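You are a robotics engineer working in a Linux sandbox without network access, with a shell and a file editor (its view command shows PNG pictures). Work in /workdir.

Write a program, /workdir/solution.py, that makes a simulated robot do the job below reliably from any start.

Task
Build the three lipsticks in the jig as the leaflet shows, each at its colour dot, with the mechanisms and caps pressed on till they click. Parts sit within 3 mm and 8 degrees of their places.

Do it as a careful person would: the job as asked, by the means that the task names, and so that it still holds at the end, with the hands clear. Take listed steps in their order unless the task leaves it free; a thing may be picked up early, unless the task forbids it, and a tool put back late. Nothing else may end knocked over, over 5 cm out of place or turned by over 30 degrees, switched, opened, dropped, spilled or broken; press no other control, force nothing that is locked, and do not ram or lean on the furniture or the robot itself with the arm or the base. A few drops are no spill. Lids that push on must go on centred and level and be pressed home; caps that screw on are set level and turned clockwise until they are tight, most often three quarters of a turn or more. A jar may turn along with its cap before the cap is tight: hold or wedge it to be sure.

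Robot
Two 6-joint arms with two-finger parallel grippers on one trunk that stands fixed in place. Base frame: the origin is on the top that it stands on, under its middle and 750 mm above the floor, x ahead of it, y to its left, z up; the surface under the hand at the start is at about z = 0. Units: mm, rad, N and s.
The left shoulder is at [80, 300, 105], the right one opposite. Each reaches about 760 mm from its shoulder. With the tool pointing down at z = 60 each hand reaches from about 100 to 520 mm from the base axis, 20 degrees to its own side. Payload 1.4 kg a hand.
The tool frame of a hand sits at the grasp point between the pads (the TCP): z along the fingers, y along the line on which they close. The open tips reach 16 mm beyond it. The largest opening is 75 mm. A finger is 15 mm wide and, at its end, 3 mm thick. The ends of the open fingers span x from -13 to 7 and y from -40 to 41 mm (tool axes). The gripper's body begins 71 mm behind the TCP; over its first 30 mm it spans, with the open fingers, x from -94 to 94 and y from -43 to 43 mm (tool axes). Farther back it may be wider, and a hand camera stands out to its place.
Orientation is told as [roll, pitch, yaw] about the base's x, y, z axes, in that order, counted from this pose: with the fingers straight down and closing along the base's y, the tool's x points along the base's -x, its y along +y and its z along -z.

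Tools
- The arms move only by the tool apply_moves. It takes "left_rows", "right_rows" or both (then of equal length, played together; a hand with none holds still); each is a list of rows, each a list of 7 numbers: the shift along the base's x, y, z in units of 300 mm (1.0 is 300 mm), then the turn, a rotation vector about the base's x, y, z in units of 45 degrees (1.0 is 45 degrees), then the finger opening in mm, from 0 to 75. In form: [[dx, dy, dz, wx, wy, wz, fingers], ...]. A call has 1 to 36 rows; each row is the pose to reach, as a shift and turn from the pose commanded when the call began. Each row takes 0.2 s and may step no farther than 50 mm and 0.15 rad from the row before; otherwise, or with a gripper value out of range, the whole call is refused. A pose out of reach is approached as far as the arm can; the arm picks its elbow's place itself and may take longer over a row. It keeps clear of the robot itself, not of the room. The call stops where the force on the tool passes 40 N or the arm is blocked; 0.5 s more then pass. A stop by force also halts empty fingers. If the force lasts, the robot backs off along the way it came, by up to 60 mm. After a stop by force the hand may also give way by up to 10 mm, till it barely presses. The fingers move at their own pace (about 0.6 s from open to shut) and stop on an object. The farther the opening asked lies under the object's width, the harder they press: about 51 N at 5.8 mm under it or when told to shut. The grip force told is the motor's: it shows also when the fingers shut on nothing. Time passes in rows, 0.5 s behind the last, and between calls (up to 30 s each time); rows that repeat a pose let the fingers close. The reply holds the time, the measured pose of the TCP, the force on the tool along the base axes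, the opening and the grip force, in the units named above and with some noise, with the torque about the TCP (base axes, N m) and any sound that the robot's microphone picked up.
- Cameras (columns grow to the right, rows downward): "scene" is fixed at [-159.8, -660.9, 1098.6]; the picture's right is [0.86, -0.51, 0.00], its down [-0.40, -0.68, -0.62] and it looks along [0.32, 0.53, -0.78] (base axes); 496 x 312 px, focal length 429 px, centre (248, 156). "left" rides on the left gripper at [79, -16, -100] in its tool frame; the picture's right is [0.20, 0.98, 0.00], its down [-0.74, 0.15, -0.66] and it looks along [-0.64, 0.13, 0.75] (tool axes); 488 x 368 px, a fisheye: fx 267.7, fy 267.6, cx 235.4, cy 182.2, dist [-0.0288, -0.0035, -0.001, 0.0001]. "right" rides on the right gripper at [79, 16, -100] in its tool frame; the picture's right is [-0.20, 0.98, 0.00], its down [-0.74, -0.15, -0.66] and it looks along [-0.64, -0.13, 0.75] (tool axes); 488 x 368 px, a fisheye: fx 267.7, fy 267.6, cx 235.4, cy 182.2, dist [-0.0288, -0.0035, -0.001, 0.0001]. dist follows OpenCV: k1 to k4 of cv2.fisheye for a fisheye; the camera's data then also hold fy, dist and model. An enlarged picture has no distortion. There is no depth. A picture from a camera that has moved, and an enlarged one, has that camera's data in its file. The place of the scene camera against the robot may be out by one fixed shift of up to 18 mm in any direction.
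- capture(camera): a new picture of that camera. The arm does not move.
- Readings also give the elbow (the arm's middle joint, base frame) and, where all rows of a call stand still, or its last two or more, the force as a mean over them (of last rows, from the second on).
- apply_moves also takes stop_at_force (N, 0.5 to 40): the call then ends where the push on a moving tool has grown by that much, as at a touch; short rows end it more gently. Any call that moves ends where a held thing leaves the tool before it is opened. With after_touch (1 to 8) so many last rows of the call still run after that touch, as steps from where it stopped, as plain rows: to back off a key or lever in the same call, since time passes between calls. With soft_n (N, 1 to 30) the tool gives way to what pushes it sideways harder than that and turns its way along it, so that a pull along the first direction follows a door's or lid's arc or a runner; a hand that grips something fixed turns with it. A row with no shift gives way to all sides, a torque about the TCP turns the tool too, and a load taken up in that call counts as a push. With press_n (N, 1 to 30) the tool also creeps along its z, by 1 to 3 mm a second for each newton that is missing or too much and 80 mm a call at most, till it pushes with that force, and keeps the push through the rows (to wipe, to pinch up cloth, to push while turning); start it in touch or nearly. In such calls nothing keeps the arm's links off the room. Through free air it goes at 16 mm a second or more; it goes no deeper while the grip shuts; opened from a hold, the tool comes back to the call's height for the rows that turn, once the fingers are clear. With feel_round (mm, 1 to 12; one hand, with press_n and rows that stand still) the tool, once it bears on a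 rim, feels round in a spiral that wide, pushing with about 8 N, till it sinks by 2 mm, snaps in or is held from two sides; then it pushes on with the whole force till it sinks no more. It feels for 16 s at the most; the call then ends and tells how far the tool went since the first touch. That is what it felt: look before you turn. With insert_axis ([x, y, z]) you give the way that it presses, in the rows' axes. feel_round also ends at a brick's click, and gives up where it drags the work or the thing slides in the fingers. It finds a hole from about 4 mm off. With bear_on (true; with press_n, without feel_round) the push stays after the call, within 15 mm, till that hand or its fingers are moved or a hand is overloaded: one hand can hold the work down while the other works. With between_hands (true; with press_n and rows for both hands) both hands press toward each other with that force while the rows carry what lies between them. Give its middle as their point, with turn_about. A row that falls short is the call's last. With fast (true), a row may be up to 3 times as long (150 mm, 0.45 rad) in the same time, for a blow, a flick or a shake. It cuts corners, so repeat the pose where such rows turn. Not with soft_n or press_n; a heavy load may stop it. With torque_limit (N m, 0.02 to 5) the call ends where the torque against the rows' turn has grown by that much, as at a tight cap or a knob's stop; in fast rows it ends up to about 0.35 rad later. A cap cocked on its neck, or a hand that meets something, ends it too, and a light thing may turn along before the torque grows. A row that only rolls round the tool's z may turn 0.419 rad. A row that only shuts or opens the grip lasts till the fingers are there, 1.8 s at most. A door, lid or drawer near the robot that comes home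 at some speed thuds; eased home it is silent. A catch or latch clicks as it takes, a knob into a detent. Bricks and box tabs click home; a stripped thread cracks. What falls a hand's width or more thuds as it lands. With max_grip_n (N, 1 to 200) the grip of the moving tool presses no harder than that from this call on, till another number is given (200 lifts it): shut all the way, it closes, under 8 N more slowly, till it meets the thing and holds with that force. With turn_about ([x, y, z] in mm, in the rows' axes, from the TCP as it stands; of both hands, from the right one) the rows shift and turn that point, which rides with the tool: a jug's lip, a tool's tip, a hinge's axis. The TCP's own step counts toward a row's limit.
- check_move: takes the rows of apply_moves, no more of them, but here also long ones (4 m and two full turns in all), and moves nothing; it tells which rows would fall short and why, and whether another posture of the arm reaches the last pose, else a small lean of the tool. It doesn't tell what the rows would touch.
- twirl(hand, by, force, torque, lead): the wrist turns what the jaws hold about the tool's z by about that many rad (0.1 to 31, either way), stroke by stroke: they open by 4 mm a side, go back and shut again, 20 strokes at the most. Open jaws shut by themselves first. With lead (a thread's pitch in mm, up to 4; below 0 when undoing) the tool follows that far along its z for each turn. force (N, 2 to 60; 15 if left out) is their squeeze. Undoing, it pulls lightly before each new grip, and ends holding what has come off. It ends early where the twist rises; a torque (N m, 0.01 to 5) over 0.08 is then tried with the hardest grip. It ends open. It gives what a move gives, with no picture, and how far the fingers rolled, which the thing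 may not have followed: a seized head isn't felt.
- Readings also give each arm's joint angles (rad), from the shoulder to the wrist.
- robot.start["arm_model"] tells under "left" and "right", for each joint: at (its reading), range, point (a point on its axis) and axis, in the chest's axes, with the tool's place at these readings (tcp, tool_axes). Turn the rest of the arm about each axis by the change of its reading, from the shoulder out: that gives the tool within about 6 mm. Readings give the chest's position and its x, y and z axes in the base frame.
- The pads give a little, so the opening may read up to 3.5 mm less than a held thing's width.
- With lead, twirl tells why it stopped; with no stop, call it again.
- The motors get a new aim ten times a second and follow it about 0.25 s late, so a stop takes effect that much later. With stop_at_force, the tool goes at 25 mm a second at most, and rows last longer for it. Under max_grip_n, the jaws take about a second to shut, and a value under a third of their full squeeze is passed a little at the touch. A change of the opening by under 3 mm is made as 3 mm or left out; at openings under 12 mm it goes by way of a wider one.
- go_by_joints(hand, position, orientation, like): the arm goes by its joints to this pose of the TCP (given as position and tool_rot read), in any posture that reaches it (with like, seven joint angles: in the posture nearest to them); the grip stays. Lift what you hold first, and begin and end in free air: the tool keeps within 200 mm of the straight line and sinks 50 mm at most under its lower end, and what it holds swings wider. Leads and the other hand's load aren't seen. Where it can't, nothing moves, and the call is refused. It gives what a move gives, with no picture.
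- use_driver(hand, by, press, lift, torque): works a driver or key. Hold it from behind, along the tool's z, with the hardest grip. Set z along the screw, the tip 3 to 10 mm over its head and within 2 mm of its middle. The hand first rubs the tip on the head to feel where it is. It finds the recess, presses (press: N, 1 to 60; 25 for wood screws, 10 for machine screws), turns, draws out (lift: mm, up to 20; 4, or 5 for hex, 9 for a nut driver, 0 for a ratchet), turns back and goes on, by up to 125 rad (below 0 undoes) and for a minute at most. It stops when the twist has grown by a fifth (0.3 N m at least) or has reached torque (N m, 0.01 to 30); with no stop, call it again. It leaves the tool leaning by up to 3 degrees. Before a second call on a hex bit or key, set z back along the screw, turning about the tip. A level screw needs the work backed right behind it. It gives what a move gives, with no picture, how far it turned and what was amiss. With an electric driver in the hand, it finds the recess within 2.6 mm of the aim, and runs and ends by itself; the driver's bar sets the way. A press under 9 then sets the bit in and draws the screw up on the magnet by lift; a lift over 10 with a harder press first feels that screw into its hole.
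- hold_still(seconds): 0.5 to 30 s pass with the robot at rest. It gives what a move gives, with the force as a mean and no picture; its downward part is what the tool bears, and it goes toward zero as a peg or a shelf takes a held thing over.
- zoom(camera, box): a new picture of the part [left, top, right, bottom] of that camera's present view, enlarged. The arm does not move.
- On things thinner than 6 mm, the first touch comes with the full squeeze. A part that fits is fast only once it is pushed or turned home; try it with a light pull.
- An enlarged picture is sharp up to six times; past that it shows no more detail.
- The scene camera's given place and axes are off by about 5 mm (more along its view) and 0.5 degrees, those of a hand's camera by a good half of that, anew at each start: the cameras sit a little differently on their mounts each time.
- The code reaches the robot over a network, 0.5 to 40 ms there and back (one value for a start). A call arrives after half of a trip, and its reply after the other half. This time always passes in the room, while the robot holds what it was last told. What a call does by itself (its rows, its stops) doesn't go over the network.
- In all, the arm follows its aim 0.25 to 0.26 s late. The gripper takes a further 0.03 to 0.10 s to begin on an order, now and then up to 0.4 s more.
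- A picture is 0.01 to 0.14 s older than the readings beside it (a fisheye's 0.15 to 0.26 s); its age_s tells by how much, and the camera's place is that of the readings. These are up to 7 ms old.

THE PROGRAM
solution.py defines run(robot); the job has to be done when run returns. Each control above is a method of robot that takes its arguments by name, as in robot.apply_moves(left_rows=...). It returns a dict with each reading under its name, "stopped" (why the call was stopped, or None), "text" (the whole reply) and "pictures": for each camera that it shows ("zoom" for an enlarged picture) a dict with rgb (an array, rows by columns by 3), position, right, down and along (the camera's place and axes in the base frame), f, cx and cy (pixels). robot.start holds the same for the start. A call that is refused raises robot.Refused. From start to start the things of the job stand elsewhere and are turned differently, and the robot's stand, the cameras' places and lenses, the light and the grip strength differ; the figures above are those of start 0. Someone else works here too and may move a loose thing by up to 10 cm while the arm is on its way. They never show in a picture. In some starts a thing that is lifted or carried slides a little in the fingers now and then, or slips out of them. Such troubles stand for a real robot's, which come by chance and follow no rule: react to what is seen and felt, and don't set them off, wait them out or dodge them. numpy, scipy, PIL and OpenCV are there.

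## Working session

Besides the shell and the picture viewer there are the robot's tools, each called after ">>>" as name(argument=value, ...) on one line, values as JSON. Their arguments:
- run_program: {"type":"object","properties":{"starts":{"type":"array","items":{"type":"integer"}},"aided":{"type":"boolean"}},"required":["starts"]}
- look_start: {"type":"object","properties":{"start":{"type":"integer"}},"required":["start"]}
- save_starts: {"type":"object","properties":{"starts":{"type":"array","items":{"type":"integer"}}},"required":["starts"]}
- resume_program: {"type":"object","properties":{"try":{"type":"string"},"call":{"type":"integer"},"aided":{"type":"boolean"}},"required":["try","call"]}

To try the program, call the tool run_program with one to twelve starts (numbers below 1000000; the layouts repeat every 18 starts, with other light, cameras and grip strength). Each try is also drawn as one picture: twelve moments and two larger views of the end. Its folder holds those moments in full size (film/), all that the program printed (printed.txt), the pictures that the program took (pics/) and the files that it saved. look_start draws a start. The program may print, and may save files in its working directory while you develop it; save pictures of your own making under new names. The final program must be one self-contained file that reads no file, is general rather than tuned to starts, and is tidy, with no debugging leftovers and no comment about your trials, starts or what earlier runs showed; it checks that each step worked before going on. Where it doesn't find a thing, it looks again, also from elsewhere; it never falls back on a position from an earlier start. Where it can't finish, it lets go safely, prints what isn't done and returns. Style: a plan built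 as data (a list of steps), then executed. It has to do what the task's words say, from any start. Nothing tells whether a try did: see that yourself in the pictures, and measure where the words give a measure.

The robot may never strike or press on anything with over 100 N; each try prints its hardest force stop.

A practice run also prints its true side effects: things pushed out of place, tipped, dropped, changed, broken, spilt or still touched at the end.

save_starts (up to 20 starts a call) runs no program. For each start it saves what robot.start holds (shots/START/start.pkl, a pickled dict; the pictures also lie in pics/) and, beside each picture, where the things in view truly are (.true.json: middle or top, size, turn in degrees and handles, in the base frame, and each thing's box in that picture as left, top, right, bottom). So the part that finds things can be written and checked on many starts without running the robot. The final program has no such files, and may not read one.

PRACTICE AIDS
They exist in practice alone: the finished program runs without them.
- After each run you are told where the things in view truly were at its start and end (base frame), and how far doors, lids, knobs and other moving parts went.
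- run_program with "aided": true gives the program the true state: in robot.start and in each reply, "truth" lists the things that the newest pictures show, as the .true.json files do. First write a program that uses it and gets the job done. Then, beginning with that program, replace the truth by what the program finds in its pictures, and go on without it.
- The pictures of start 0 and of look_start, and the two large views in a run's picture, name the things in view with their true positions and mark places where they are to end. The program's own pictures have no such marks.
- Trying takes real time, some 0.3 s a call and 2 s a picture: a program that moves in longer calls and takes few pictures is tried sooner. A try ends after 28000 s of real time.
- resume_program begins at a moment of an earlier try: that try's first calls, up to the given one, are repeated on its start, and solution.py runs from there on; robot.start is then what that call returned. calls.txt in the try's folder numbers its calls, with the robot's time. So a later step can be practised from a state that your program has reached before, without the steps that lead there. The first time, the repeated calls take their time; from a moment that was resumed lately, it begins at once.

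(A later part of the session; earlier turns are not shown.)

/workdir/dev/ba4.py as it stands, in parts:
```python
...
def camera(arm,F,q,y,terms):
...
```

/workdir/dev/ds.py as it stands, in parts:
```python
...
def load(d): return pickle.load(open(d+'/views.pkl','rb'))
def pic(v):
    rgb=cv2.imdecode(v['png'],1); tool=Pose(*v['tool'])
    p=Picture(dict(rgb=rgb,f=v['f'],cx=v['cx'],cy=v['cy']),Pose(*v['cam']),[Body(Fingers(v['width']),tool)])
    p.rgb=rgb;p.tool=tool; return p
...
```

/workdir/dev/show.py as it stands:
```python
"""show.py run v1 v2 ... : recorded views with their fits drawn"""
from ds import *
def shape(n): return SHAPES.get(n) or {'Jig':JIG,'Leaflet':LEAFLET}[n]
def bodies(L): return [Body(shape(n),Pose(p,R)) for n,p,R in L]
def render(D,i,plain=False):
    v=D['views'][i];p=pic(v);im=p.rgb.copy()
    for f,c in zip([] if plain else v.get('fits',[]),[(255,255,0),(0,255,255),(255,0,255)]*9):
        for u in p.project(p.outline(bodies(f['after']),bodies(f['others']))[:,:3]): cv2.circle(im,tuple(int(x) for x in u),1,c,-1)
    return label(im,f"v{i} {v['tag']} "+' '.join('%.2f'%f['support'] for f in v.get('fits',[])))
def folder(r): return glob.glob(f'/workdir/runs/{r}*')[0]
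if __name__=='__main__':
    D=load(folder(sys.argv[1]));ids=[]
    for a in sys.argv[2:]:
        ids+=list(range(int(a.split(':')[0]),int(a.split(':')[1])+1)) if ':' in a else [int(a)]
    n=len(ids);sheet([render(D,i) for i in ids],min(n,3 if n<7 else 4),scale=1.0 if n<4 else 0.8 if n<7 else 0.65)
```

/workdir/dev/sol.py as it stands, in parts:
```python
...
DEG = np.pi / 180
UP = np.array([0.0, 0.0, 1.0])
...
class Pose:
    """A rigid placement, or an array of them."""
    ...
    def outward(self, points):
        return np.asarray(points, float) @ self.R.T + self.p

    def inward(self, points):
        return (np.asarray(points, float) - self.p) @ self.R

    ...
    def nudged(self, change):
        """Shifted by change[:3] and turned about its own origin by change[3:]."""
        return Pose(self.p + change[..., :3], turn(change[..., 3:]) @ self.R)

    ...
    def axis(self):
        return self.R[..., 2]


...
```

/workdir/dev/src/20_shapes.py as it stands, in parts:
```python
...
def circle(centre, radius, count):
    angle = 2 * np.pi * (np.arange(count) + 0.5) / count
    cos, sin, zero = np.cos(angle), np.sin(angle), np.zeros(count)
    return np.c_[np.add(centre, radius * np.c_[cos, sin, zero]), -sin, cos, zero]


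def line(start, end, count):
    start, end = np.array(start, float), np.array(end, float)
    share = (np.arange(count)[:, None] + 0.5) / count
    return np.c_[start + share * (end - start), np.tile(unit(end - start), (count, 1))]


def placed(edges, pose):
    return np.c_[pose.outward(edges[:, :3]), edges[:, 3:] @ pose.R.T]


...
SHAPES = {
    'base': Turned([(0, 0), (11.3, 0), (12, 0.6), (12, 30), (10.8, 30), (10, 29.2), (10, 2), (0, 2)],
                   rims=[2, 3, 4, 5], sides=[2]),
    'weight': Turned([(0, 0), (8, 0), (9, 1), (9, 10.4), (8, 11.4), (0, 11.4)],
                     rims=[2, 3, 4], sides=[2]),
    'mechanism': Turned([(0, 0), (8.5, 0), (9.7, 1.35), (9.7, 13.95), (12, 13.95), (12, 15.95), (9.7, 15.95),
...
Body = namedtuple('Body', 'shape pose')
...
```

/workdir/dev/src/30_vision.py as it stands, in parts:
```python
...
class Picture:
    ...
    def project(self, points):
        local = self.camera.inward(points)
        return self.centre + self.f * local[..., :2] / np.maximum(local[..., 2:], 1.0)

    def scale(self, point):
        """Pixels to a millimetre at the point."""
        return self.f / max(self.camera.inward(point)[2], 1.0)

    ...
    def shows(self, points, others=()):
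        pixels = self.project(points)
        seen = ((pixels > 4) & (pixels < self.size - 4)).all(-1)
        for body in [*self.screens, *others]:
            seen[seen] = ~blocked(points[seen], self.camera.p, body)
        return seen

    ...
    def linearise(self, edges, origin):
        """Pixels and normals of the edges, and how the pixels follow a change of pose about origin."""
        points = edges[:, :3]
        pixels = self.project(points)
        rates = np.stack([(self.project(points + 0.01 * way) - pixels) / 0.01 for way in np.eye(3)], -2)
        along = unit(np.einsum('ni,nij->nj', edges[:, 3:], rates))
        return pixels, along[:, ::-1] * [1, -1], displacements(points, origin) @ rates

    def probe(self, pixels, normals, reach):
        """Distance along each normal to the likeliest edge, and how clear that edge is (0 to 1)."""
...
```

View /workdir/runs/020_start7/film.png

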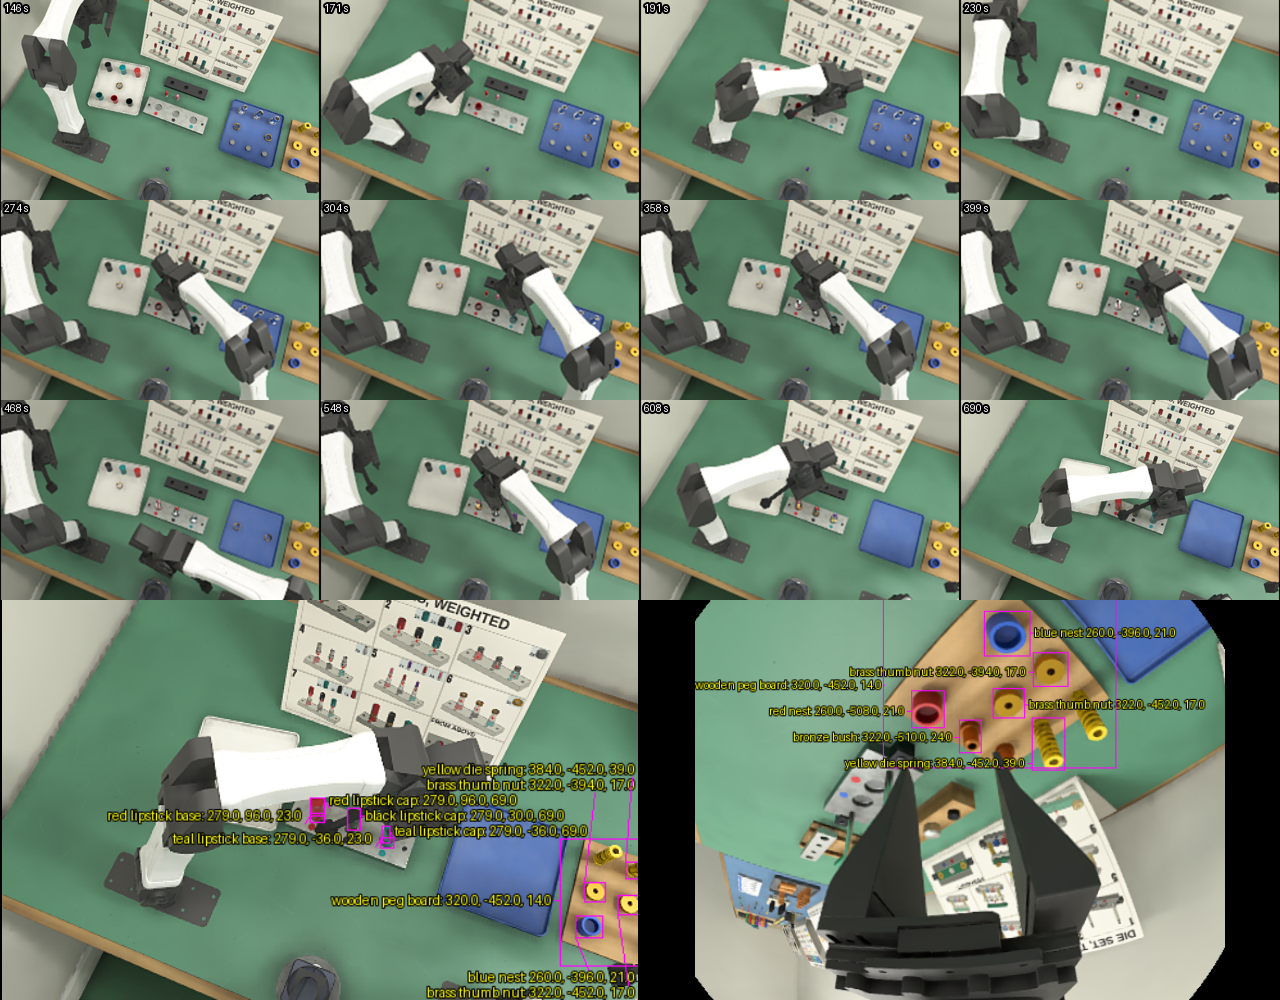

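```bash
cd /workdir && grep -E -A3 "heard: snap" runs/020_start7/log.txt | grep -v -E "press_n|^--" | cut -c1-150; sed -n '/STEP 11/,/STEP 12/p' runs/020_start7/log.txt | cut -c1-170; sed -n '/STEP 8/,/height/p' runs/020_start7/log.txt | cut -c1-170;  sed -n '323,327p' runs/020_start7/calls.txt
```

```text
   height -3.211227219314886
  #254 r x3 ask [0. 0. 0.] got [  1.61   2.32 -33.92] F [ 0.3 -0.1  9.9] w 34.5   
STEP 7 Step(kind='mechanism', colour='', dot='black') at call 256
   height -2.6599542556099616
  #285 r x3 ask [0. 0. 0.] got [  3.2    3.31 -32.99] F [1.  0.3 8.6] w 34.5   
STEP 8 Step(kind='mechanism', colour='', dot='teal') at call 287
   height -2.2731249089594936
  #325 r x3 ask [0. 0. 0.] got [ -2.58  -3.49 -33.17] F [-0.2  0.3 -0.2] w 34.5  stopped in row 1 (right hand): the force on the tool passed its limit
STEP 9 Step(kind='bullet', colour='pink', dot='red') at call 327
   height -0.6911562352210154
  #532 l x3 ask [0. 0. 0.] got [ -4.19   3.88 -38.44] F [-0.4  0.3  1. ] w 41.7   
STEP 16 Step(kind='cap', colour='black', dot='black') at call 534
   height -1.8851102379479947
  #563 l x3 ask [0. 0. 0.] got [ -1.03   2.47 -38.69] F [-0.2  0.3  4.7] w 41.7   
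STEP 17 Step(kind='cap', colour='teal', dot='teal') at call 565
   height -2.542942916615594
  #595 l x3 ask [0. 0. 0.] got [ -1.15   2.94 -38.14] F [-1.7  3.1  6.3] w 42.3   
STEP 11 Step(kind='bullet', colour='purple', dot='teal') at call 382
  #385 r x3 ask [  1.51   3.04 -51.72] got [  1.26   3.9  -49.61] F [-0.4  0.3  0.5] w 29.4   
    v78 pick bullet sup 0.78 n 114 px/mm 2.7 moved [-0.17  5.05 -1.19] [-1.9   0.21 -0.  ] sd [0.11 0.35 0.68]
  #387 r x5 ask [  0.4    3.9  -31.61] got [  1.95   3.88 -31.91] F [-0.5  0.5  0.7] w 29.4 {'stop_at_force': 15}  
    v79 pick bullet sup 0.74 n 114 px/mm 9.8 moved [-0.75 -1.72  2.82] [-1.66  0.12  0.  ] sd [0.04 0.13 0.23]
  #389 r x3 ask [ -2.09  -1.87 -18.9 ] got [ -0.34  -1.36 -19.69] F [-0.3 -0.1  0.9] w 29.4 {'stop_at_force': 15}  
  #390 r x2 ask [-0.97 -0.48  0.89] got [-0.89 -0.2  -0.01] F [0.1 1.7 0.1] w 29.4 {'stop_at_force': 15}  
    v80 pick bullet sup 0.69 n 114 px/mm 9.3 moved [-0.82 -0.04  0.92] [-1.78  0.07  0.  ] sd [0.04 0.14 0.21]
  #392 r x3 ask [0. 0. 0.] got [ 0.01  0.1  -0.4 ] F [0.2 0.4 0.4] w 10.2   
  #393 r x2 ask [ 0.26 -0.16 15.04] got [ 0.26 -1.58 13.17] F [ 0.4 -0.5 -0.5] w 10.2   
    v81 measure_load bullet sup 0.66 n 77 px/mm 9.3 moved [-0.43  0.24 -0.07] [-1.79  1.8  -0.02] sd [0.05 0.16 0.23]
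  #397 r x2 ask [ 4.43  2.56 -0.23] got [ 5.93  3.33 -0.86] F [-0.7 -1.4 -0.6] w 10.2   
    v82 measure_load bullet sup 0.66 n 78 px/mm 9.1 moved [ 1.11  0.75 -1.77] [-1.55  1.29 -0.04] sd [0.13 0.11 0.23]
    v83 line_up Jig sup 0.63 n 1254 px/mm 1.6 moved [ 0.38 -0.8   0.18] [-0.31  0.29 -0.23] sd [0.11 0.16 0.21]
  #400 r x2 ask [-2.82 -2.57 -8.16] got [-2.06 -2.33 -8.55] F [ 0.6 -0.2  0.9] w 10.2   
  #401 r x2 ask [-0.51 -0.18 -5.65] got [-0.26 -0.15 -4.82] F [0.2 0.1 0.5] w 10.2   
    v84 measure_load bullet sup 0.58 n 78 px/mm 6.5 moved [ 1.    0.53 -1.3 ] [-0.86  0.21 -0.02] sd [0.13 0.11 0.23]
    v84 line_up base sup 0.75 n 177 px/mm 5.1 moved [-0.14  0.96 -0.7 ] [ 0.03 -0.2   0.  ] sd [0.1  0.09 0.18]
  #403 r x2 ask [-1.35 -0.25 -4.36] got [-1.17 -0.97 -4.92] F [-0.4  0.1  1. ] w 10.2   
    v85 measure_load bullet sup 0.57 n 78 px/mm 6.9 moved [-0.24  0.12 -0.05] [ 0.17  0.56 -0.01] sd [0.14 0.12 0.23]
    v85 line_up base sup 0.79 n 163 px/mm 5.5 moved [ 0.47 -0.3   0.07] [ 0.06 -0.09  0.  ] sd [0.1  0.08 0.17]
  #405 r x2 ask [-0.53  0.02  0.62] got [0.29 0.6  0.58] F [ 1.   0.3 -0.2] w 10.2   
    v86 measure_load bullet sup 0.59 n 78 px/mm 6.8 moved [ 0.1  -0.05 -0.03] [-0.12  0.03 -0.  ] sd [0.14 0.12 0.22]
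    v86 line_up base sup 0.78 n 163 px/mm 5.4 moved [-0.4   0.26  0.29] [ 0.04 -0.05  0.  ] sd [0.1  0.09 0.17]
  #407 r x2 ask [-1.09 -0.24  0.33] got [-0.92 -0.41  1.36] F [-0.3  0.3 -0.2] w 10.2   
    v87 measure_load bullet sup 0.60 n 76 px/mm 6.7 moved [ 0.02 -0.06  0.05] [-0.14 -0.31  0.  ] sd [0.15 0.12 0.24]
    v87 line_up base sup 0.83 n 166 px/mm 5.3 moved [-0.31  0.54 -0.3 ] [ 0.01 -0.08  0.  ] sd [0.1  0.08 0.16]
  #409 r x2 ask [-0.72  0.3  -1.4 ] got [-0.98  0.08 -1.8 ] F [ 0.3  0.9 -0.2] w 10.2   
    v88 measure_load bullet sup 0.59 n 78 px/mm 6.9 moved [-0.15 -0.16  0.29] [ 0.1  -0.21  0.  ] sd [0.14 0.12 0.23]
    v88 line_up base sup 0.81 n 163 px/mm 5.5 moved [ 0.08 -0.43  0.36] [0.03 0.   0.  ] sd [0.1  0.08 0.16]
  #411 r x9 ask [ -0.12   0.25 -22.53] got [ -0.01   0.95 -11.94] F [0.7 0.9 0.5] w 10.2 {'stop_at_force': 14}  
  #412 r x5 ask [ -0.02  -0.26 -10.6 ] got [  1.04   0.58 -13.96] F [ 0.7 -0.2  3. ] w 10.2 {'stop_at_force': 14}  
   height -3.3061129121037993
  #413 r x3 ask [0. 0. 0.] got [-0.68 -1.31 -1.48] F [ 0.6 -1.3  0.4] w 29.1   
  #415 r x3 ask [ 0.4  -0.48 44.84] got [-0.35 -0.58 39.01] F [-0.5 -0.6 -1.6] w 29.1   
STEP 12 Step(kind='collar', colour='', dot='red') at call 415
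STEP 8 Step(kind='mechanism', colour='', dot='teal') at call 287
  #288 r x2 ask [ 0.14 -0.28 18.35] got [ 0.61 -0.39 21.77] F [-3.2 -3.2 -0.8] w 34.5   
  #290 r x3 ask [  1.29  -0.43 -50.14] got [  3.71   1.52 -48.1 ] F [ 0.5 -0.1  0.9] w 34.5   
    v45 pick mechanism sup 0.82 n 276 px/mm 2.7 moved [-0.23 -0.24 -0.99] [-0.06 -0.06 -0.  ] sd [0.16 0.07 0.31]
  #292 r x2 ask [-2.48 -2.35 -7.85] got [-2.83 -3.2  -8.95] F [0.  0.9 0.9] w 34.5 {'stop_at_force': 15}  
    v46 pick mechanism sup 0.89 n 276 px/mm 6.7 moved [ 0.2  -0.17 -0.27] [-0.02  0.06 -0.  ] sd [0.06 0.03 0.1 ]
  #294 r x4 ask [  0.44   0.74 -24.21] got [  0.24  -0.26 -22.94] F [ 0.  -0.9 -0.1] w 34.5 {'stop_at_force': 15}  
  #295 r x2 ask [ 0.23  0.66 -1.21] got [ 0.52 -0.7  -2.29] F [-0.1  0.5  0.6] w 34.5 {'stop_at_force': 15}  
  #296 r x2 ask [-0.12  1.15  1.09] got [-0.5   0.79 -0.1 ] F [-0.3  0.3 -0.5] w 34.5 {'stop_at_force': 15}  
  #297 r x2 ask [0.23 0.59 1.19] got [0.39 0.4  1.4 ] F [-1.  -0.4  0.7] w 34.5 {'stop_at_force': 15}  
    v47 pick mechanism sup 0.88 n 276 px/mm 6.5 moved [-0.31  1.23  0.09] [-0.04  0.01 -0.  ] sd [0.05 0.03 0.08]
  #299 r x3 ask [0. 0. 0.] got [-0.11  0.29 -0.01] F [ 0.   0.2 -0.3] w 15.6   
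  #300 r x2 ask [ 0.08 -0.05 15.02] got [-0.57 -0.46 12.97] F [-0.6 -0.4 -0.4] w 15.6   
    v48 measure_load mechanism sup 0.82 n 232 px/mm 6.5 moved [ 0.26 -0.19  0.38] [-0.34 -0.25  0.  ] sd [0.06 0.03 0.09]
  #304 r x2 ask [  0.44  -0.71 -27.06] got [  1.14   0.33 -26.71] F [-0.4 -0.3  0.6] w 15.6   
    v49 measure_load mechanism sup 0.83 n 230 px/mm 6.5 moved [ 0.01  0.03 -0.07] [ 0.03  0.02 -0.  ] sd [0.04 0.04 0.08]
    v50 line_up Jig sup 0.64 n 1109 px/mm 1.8 moved [ 0.05 -0.71  0.22] [-0.24  0.23 -0.12] sd [0.1  0.13 0.17]
  #307 r x2 ask [ -0.36  -1.58 -10.79] got [ -1.78  -2.31 -12.36] F [0.2 0.  0.4] w 15.3   
  #308 r x2 ask [ 0.85  0.4  -4.4 ] got [ 1.63  1.35 -4.52] F [ 0.4 -0.1  0.4] w 15.3   
    v51 measure_load mechanism sup 0.79 n 228 px/mm 5.5 moved [-0.04 -0.02 -0.04] [-0.07  0.09  0.  ] sd [0.05 0.05 0.1 ]
    v51 line_up base sup 0.63 n 179 px/mm 4.8 moved [ 0.26  0.35 -1.04] [-0.07 -0.06  0.  ] sd [0.12 0.11 0.23]
  #310 r x2 ask [-0.06 -0.17 -4.9 ] got [-0.15 -1.74 -5.07] F [0.3 1.2 0.1] w 15.3   
    v52 measure_load mechanism sup 0.82 n 227 px/mm 5.8 moved [ 0.    0.03 -0.01] [ 0.07  0.   -0.  ] sd [0.05 0.05 0.09]
    v52 line_up base sup 0.67 n 148 px/mm 5.1 moved [ 0.02 -0.31  0.1 ] [-0.04 -0.02  0.  ] sd [0.11 0.1  0.21]
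  #312 r x2 ask [0.06 0.69 0.31] got [-0.1  0.2 -0. ] F [ 0.2 -0.3 -0.3] w 15.3   
    v53 measure_load mechanism sup 0.82 n 227 px/mm 5.8 moved [-0.04  0.01  0.03] [ 0.01  0.03 -0.  ] sd [0.05 0.05 0.09]
    v53 line_up base sup 0.70 n 146 px/mm 5.1 moved [-0.26  0.23  0.04] [-0.03 -0.03  0.  ] sd [0.11 0.1  0.21]
  #314 r x2 ask [-0.06  0.74  0.33] got [-0.4   0.3  -0.11] F [0.5 0.2 0.4] w 15.3   
    v54 measure_load mechanism sup 0.82 n 227 px/mm 5.8 moved [ 0.03  0.   -0.04] [-0.01 -0.    0.  ] sd [0.05 0.05 0.09]
    v54 line_up base sup 0.70 n 145 px/mm 5.1 moved [-0.25  0.34 -0.1 ] [ 0.   -0.01  0.  ] sd [0.11 0.1  0.21]
  #316 r x2 ask [0.01 0.75 0.38] got [0.3  1.   0.38] F [0.3 0.5 0.3] w 15.3   
    v55 measure_load mechanism sup 0.80 n 227 px/mm 5.7 moved [-0.05 -0.    0.12] [ 0.02  0.01 -0.  ] sd [0.05 0.05 0.1 ]
    v55 line_up base sup 0.65 n 154 px/mm 5.0 moved [-0.36  0.56  0.31] [-0.01 -0.03  0.  ] sd [0.11 0.1  0.21]
  #318 r x2 ask [-0.39  0.51  0.18] got [ 0.2 -0.2  0. ] F [-0.7  0.6  0.1] w 15.3   
    v56 measure_load mechanism sup 0.81 n 227 px/mm 5.7 moved [ 0.03  0.   -0.1 ] [ 0.01  0.01 -0.  ] sd [0.05 0.05 0.1 ]
    v56 line_up base sup 0.64 n 154 px/mm 5.0 moved [ 0.46 -0.31 -0.22] [ 0.   -0.02  0.  ] sd [0.11 0.11 0.22]
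  #320 r x8 ask [ -0.39   0.42 -19.5 ] got [ -0.84   1.04 -16.3 ] F [ 1.  -0.2  0.2] w 15.3 {'stop_at_force': 14}  
  #321 r x3 ask [ 0.1  -0.15 -3.18] got [ 0.5  -0.3  -0.29] F [ 0.3 -0.2  3.1] w 15.3 {'stop_at_force': 14}  
  #322 r x2 ask [-0.09 -0.04 -2.88] got [-0.3   0.19 -0.21] F [-0.9  0.2  3.9] w 15.3 {'stop_at_force': 14}  
  #323 r x2 ask [ 0.03 -0.12 -2.68] got [ 0.09 -0.41 -0.4 ] F [ 0.  -0.1  5.1] w 15.3 {'stop_at_force': 14}  
   height 0.7848037492360564
323 400.8 s apply_moves
324 403.4 s apply_moves
325 404.3 s apply_moves
326 404.4 s zoom
327 405.9 s apply_moves
```

```bash
cd /workdir
grep -E "measure_load|line_up| pick " runs/020_start7/log.txt | awk '{k=$2" "$3; n[k]++; s[k]+=$5; if(!(k in m)||$5<m[k])m[k]=$5} END{for(k in n)print k,n[k],s[k]/n[k],m[k]}' | sort; grep -A1 "x2 ask.* 15\.[01]" runs/020_start7/log.txt | grep measure_load | cut -c1-120
```

```text
line_up Jig 15 0.677333 0.61
line_up base 47 0.740426 0.57
measure_load bullet 17 0.647647 0.57
measure_load cap 14 0.815714 0.75
measure_load collar 18 0.875556 0.82
measure_load mechanism 16 0.82375 0.79
measure_load weight 12 0.869167 0.85
pick bullet 9 0.753333 0.69
pick cap 9 0.785556 0.70
pick collar 9 0.84 0.72
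pick mechanism 9 0.858889 0.81
pick weight 9 0.82 0.74
    v3 measure_load weight sup 0.87 n 75 px/mm 12.4 moved [ 1.21  0.41 -1.25] [ 0.14 -0.91 -0.  ] sd [0.14 0.06 0.12]
    v12 measure_load weight sup 0.90 n 74 px/mm 12.4 moved [ 0.55 -0.11 -0.74] [-0.03 -0.82  0.  ] sd [0.13 0.05 0.13]
    v21 measure_load weight sup 0.87 n 73 px/mm 12.3 moved [ 1.97 -0.86 -0.57] [-0.87 -1.02  0.01] sd [0.11 0.08 0.14]
    v30 measure_load mechanism sup 0.87 n 230 px/mm 6.4 moved [-1.06  0.53 -1.08] [ 0.49  0.15 -0.  ] sd [0.05 0.02 0.07
    v39 measure_load mechanism sup 0.85 n 226 px/mm 6.5 moved [-0.46  0.38  0.76] [ 0.42  0.27 -0.  ] sd [0.05 0.02 0.08
    v48 measure_load mechanism sup 0.82 n 232 px/mm 6.5 moved [ 0.26 -0.19  0.38] [-0.34 -0.25  0.  ] sd [0.06 0.03 0.09
    v61 measure_load bullet sup 0.71 n 79 px/mm 9.3 moved [ 0.51 -0.58  0.18] [ 1.97  0.93 -0.02] sd [0.08 0.15 0.25]
    v71 measure_load bullet sup 0.62 n 80 px/mm 9.3 moved [ 0.35 -0.22 -0.45] [ 1.14  1.81 -0.  ] sd [0.14 0.11 0.25]
    v81 measure_load bullet sup 0.66 n 77 px/mm 9.3 moved [-0.43  0.24 -0.07] [-1.79  1.8  -0.02] sd [0.05 0.16 0.23]
    v93 measure_load collar sup 0.93 n 183 px/mm 12.5 moved [-0.02 -0.01  0.  ] [-0.19 -0.32 -0.  ] sd [0.13 0.03 0.13]
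    v102 measure_load collar sup 0.92 n 186 px/mm 12.6 moved [0.48 0.09 0.7 ] [-0.02 -0.14  0.  ] sd [0.14 0.03 0.13]
    v113 measure_load collar sup 0.94 n 182 px/mm 12.7 moved [0.34 0.21 0.96] [ 0.04 -0.2   0.  ] sd [0.13 0.04 0.12]
    v126 measure_load cap sup 0.80 n 125 px/mm 7.7 moved [ 0.46 -0.01  0.67] [ 0.14 -0.46 -0.  ] sd [0.06 0.03 0.06]
    v135 measure_load cap sup 0.82 n 126 px/mm 7.8 moved [-0.68 -0.01  0.09] [ 0.25  0.07 -0.  ] sd [0.06 0.03 0.06]
    v145 measure_load cap sup 0.84 n 123 px/mm 7.7 moved [ 0.32 -0.23 -0.11] [-0.45  0.12  0.01] sd [0.06 0.02 0.05]
```

```bash
cd /workdir && grep -A22 "press_n" runs/020_start7/texts.txt | grep -E "^#|wrist_force|moment|joint angles" | cut -c1-90 | awk '/^#/{print $1; next} {printf "   %s\n",$0}' | head -48; cd dev; python show.py 020 59 60 61 62 64 65 66 67
```

```text
#253
   left_wrist_force: [0.0, -0.7, 0.6]
   left_moment: [0.03, 0.0, 0.03]
   left_joint angles: [-0.679, -0.248, 0.0, 1.798, 1.365, 1.587, 0.044]
   right_wrist_force: [-2.8, -4.2, 20.0]
   right_moment: [-0.14, 0.11, -0.02]
   right_joint angles: [1.065, 0.569, 0.0, 1.293, 0.941, 1.566, -0.023]
#284
   left_wrist_force: [-0.5, -0.8, 0.8]
   left_moment: [0.0, -0.01, 0.01]
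   left_joint angles: [-0.679, -0.248, 0.0, 1.798, 1.365, 1.587, 0.044]
   right_wrist_force: [-0.9, -1.6, 22.0]
   right_moment: [-0.21, 0.15, 0.01]
   right_joint angles: [0.988, 0.436, 0.0, 1.489, 0.981, 1.571, -0.019]
#324
   left_wrist_force: [-0.4, -0.2, 0.1]
   left_moment: [-0.01, 0.05, -0.04]
   left_joint angles: [-0.679, -0.248, 0.0, 1.798, 1.365, 1.587, 0.044]
   right_wrist_force: [-2.0, -3.2, 24.5]
   right_moment: [-0.16, 0.12, -0.03]
   right_joint angles: [0.871, 0.248, 0.0, 1.742, 0.932, 1.555, -0.026]
#531
   left_wrist_force: [-2.8, 2.6, 25.2]
   left_moment: [0.12, 0.07, 0.02]
   left_joint angles: [0.721, 0.108, 0.0, 1.894, 0.965, 1.541, 0.016]
   right_wrist_force: [0.1, -0.5, -1.1]
   right_moment: [0.01, -0.03, 0.01]
   right_joint angles: [-0.667, -0.281, 0.0, 1.824, 1.333, 1.599, -0.01]
#562
   left_wrist_force: [-1.3, 3.2, 24.1]
   left_moment: [0.21, 0.13, 0.02]
   left_joint angles: [0.869, 0.279, 0.0, 1.686, 0.991, 1.55, 0.023]
   right_wrist_force: [1.1, -0.5, -0.2]
   right_moment: [-0.02, -0.01, 0.01]
   right_joint angles: [-0.667, -0.283, 0.0, 1.826, 1.333, 1.599, -0.01]
#594
   left_wrist_force: [-3.6, 3.9, 22.8]
   left_moment: [0.22, 0.09, 0.0]
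   left_joint angles: [0.974, 0.377, 0.0, 1.557, 0.918, 1.553, 0.019]
   right_wrist_force: [0.4, 0.0, 0.2]
   right_moment: [0.0, 0.01, 0.0]
   right_joint angles: [-0.667, -0.283, 0.0, 1.826, 1.333, 1.599, -0.009]
```

View /tmp/m.png

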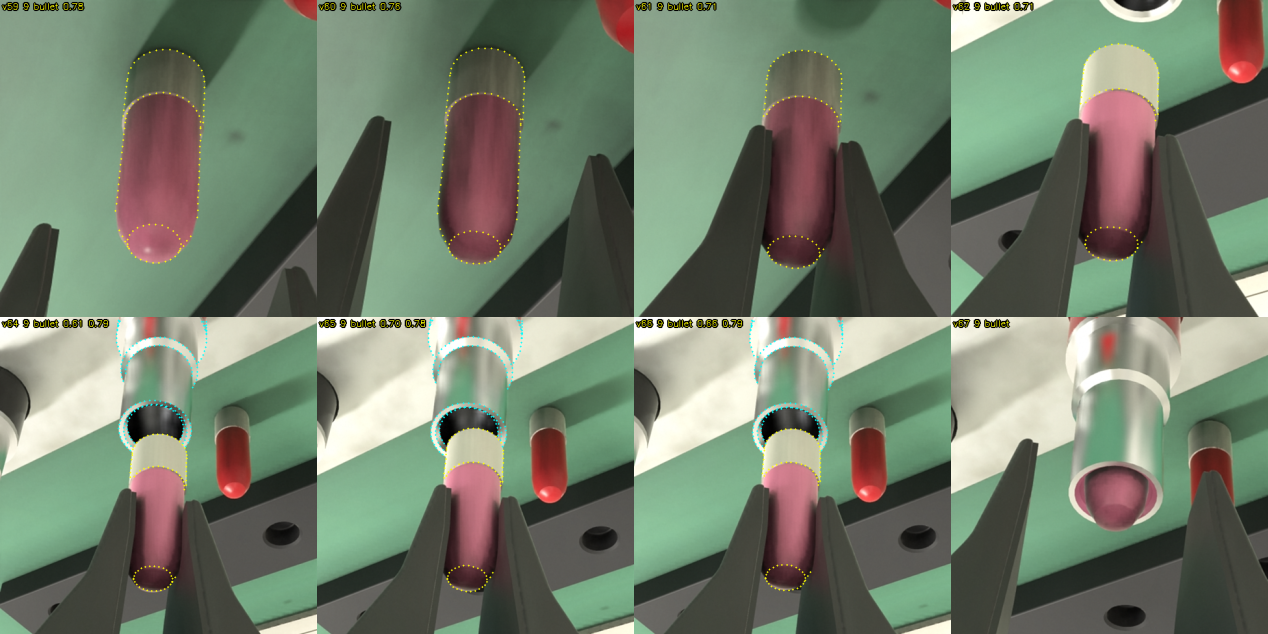

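```bash
cd /workdir/dev && cat > metro2.py <<'E'
from show import *
from scipy.sparse import lil_matrix
D=load(folder('020'));D0=load(folder('019'))
seen={}
for v in D['views']:
    for t in v['truth'] or []:
        if abs(t['centre'][0]-279)<2 and t['centre'][2]<72: seen.setdefault(t['name'].split()[-1],[]).append(tuple(t['foot_top_z']))
from collections import Counter
for k,v in seen.items(): print(k,Counter(v).most_common(2))
def outline(sec,sh,eye):
    E=[];ids=[]
    for k in sh.rims:
        e=circle(UP*sec[k,1],sec[k,0],60);E.append(e);ids+=[k]*60
    for k in sh.sides:
        (r0,z0),(r1,z1)=sec[k:k+2];level=r0+(r1-r0)*(eye[2]-z0)/(z1-z0)
        for side in(-1,1):
            a=np.arctan2(eye[1],eye[0])+side*np.arccos(np.clip(level/np.hypot(*eye[:2]),-1,1));w=np.array([np.cos(a),np.sin(a),0])
            n=int(abs(sh.section[k+1,1]-sh.section[k,1]))+1
            E.append(line(w*r0+UP*z0,w*r1+UP*z1,n));ids+=[100+k]*n
    return np.vstack(E),np.array(ids)
FREE={'base':[(2,1),(4,0),(5,0),(5,1)],'weight':[(2,1),(3,1),(4,0)],'bullet':[((2,3),0),(2,1),((4,5),0),((3,4),1),(5,1),(6,0),(6,1)],
 'mechanism':[((2,3),0),(2,1),((3,4),1),((5,6),1),(7,0),(7,1),((8,9),0),(8,1),(10,0),(11,0),(11,1)],'collar':[(1,1),(3,0),(4,0),(4,1),(5,0),(5,1)],'cap':[(1,1),(2,1),(3,0)]}
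for kind in sys.argv[1:] or FREE:
    sh=SHAPES[kind];items=[]
    for DD in (D,D0):
      for v in DD['views']:
        for f in v['fits']:
            if f['after'][0][0]==kind and f['who'] in('pick','measure_load') and v['f']>700 and f['support']>.5: items.append([pic(v),Pose(*f['after'][0][1:]),f['who']])
    items=items[:26];free=FREE[kind];sec=sh.section.copy()
    def section(x):
        s=sec.copy()
        for (i,c),d in zip(free,x): s[np.atleast_1d(i),c]+=d
        return s
    for it in range(4):
        obs=[]
        for p,pose,who in items:
            e,ids=outline(sec,sh,pose.inward(p.camera.p));e=placed(e,pose)
            own,_=outline(sh.section,sh,pose.inward(p.camera.p))
            m=p.shows(pose.outward(own[:,:3]),[Body(sh,pose)])
            px,n,_=p.linearise(e[m],pose.p);off,cl=p.probe(px,n,[6,5,4,3][it]);obs.append((m,px+n*off[:,None],n,cl,ids[m],p.scale(pose.p)))
        def res(x,raw=False):
            s=section(x[:len(free)]);R=[]
            for k,((p,pose,who),(m,t,n,cl,ids,sc)) in enumerate(zip(items,obs)):
                c=x[len(free)+5*k:][:5];q=pose.nudged(np.r_[c[:3],c[3:]*DEG,0])
                e,_=outline(s,sh,q.inward(p.camera.p));r=((p.project(q.outward(e[m,:3]))-t)*n).sum(1)/sc
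                R.append(r if raw else np.r_[r*np.sqrt(cl)/0.06,q.axis[:2]/(0.15*DEG if who=='pick' else 3*DEG)])
            return R if raw else np.concatenate(R+[x[:len(free)]/1.0])
        n=len(free)+5*len(items);sizes=[len(o[1])+2 for o in obs];S=lil_matrix((sum(sizes)+len(free),n),dtype=int);S[:,:len(free)]=1;a=0
        for k,z in enumerate(sizes): S[a:a+z,len(free)+5*k:len(free)+5*k+5]=1;a+=z
        x=least_squares(res,np.zeros(n),jac_sparsity=S,loss='soft_l1',max_nfev=25).x;R=np.concatenate(res(x,True))
        sec=section(x[:len(free)])
        for k,i in enumerate(items): c=x[len(free)+5*k:][:5];i[1]=i[1].nudged(np.r_[c[:3],c[3:]*DEG,0])
    ids=np.concatenate([o[4] for o in obs]);cl=np.concatenate([o[3] for o in obs])
    print(kind,len(items),[tuple(float(round(a,2)) for a in c) for c in sec])
    print('   ',*['%d: clear %.2f mad %.2f;'%(k,cl[ids==k].mean(),np.median(np.abs(R[(ids==k)&(cl>.5)]))) for k in np.unique(ids)])
E
export OMP_NUM_THREADS=1 OPENBLAS_NUM_THREADS=1; time python metro2.py 2>&1 | grep -v Warn
```

```text
base [((8.0, 38.0), 456)]
weight [((11.0, 22.0), 405), ((62.0, 73.0), 2)]
mechanism [((24.0, 78.0), 203), ((41.0, 95.0), 3)]
bullet [((45.0, 84.0), 223)]
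collar [((40.0, 49.0), 127)]
cap [((49.0, 89.0), 32)]
base 18 [(0.0, 0.0), (11.3, 0.0), (12.0, 0.77), (12.0, 30.0), (10.76, 30.0), (9.97, 29.15), (10.0, 2.0), (0.0, 2.0)]
    2: clear 0.96 mad 0.03; 3: clear 0.97 mad 0.03; 4: clear 0.77 mad 0.04; 5: clear 0.83 mad 0.02; 102: clear 0.97 mad 0.03;
weight 25 [(0.0, 0.0), (8.0, 0.0), (9.0, 1.35), (9.0, 10.36), (7.99, 11.4), (0.0, 11.4)]
    2: clear 0.95 mad 0.01; 3: clear 0.93 mad 0.02; 4: clear 0.93 mad 0.02; 102: clear 0.92 mad 0.04;
bullet 23 [(0.0, 0.0), (5.4, 0.0), (6.29, 0.7), (6.29, 11.2), (5.8, 11.2), (5.8, 32.9), (3.68, 37.01), (0.0, 39.0)]
    2: clear 0.94 mad 0.02; 4: clear 0.99 mad 0.02; 6: clear 0.69 mad 0.05; 102: clear 0.97 mad 0.04; 104: clear 0.99 mad 0.03; 105: clear 0.99 mad 0.04;
mechanism 22 [(0.0, 0.0), (8.5, 0.0), (9.74, 1.51), (9.74, 14.04), (12.0, 14.04), (12.0, 16.03), (9.7, 16.03), (9.71, 30.47), (8.42, 32.07), (8.42, 54.0), (7.29, 54.0), (6.5, 53.13), (6.55, 22.0), (0.0, 22.0)]
    2: clear 0.97 mad 0.02; 4: clear 0.88 mad 0.03; 5: clear 0.88 mad 0.02; 7: clear 0.97 mad 0.02; 8: clear 0.99 mad 0.02; 9: clear 0.89 mad 0.02; 10: clear 0.91 mad 0.03; 11: clear 0.95 mad 0.04; 102: clear 0.82 mad 0.02;
collar 24 [(10.8, 0.0), (12.0, -0.07), (12.0, 9.0), (10.74, 9.0), (10.06, 8.24), (10.07, 0.61)]
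    1: clear 0.97 mad 0.02; 2: clear 0.98 mad 0.02; 3: clear 0.95 mad 0.03; 4: clear 0.95 mad 0.03; 5: clear 0.92 mad 0.02; 101: clear 0.90 mad 0.04;
cap 20 [(10.0, 0.0), (12.0, -0.11), (12.0, 38.45), (10.52, 40.0), (0.0, 40.0), (0.0, 38.0), (10.0, 38.0)]
    1: clear 0.97 mad 0.03; 2: clear 0.82 mad 0.03; 3: clear 0.91 mad 0.02; 101: clear 0.97 mad 0.11;
real	0m25.878s
user	0m25.610s
sys	0m0.177s
```

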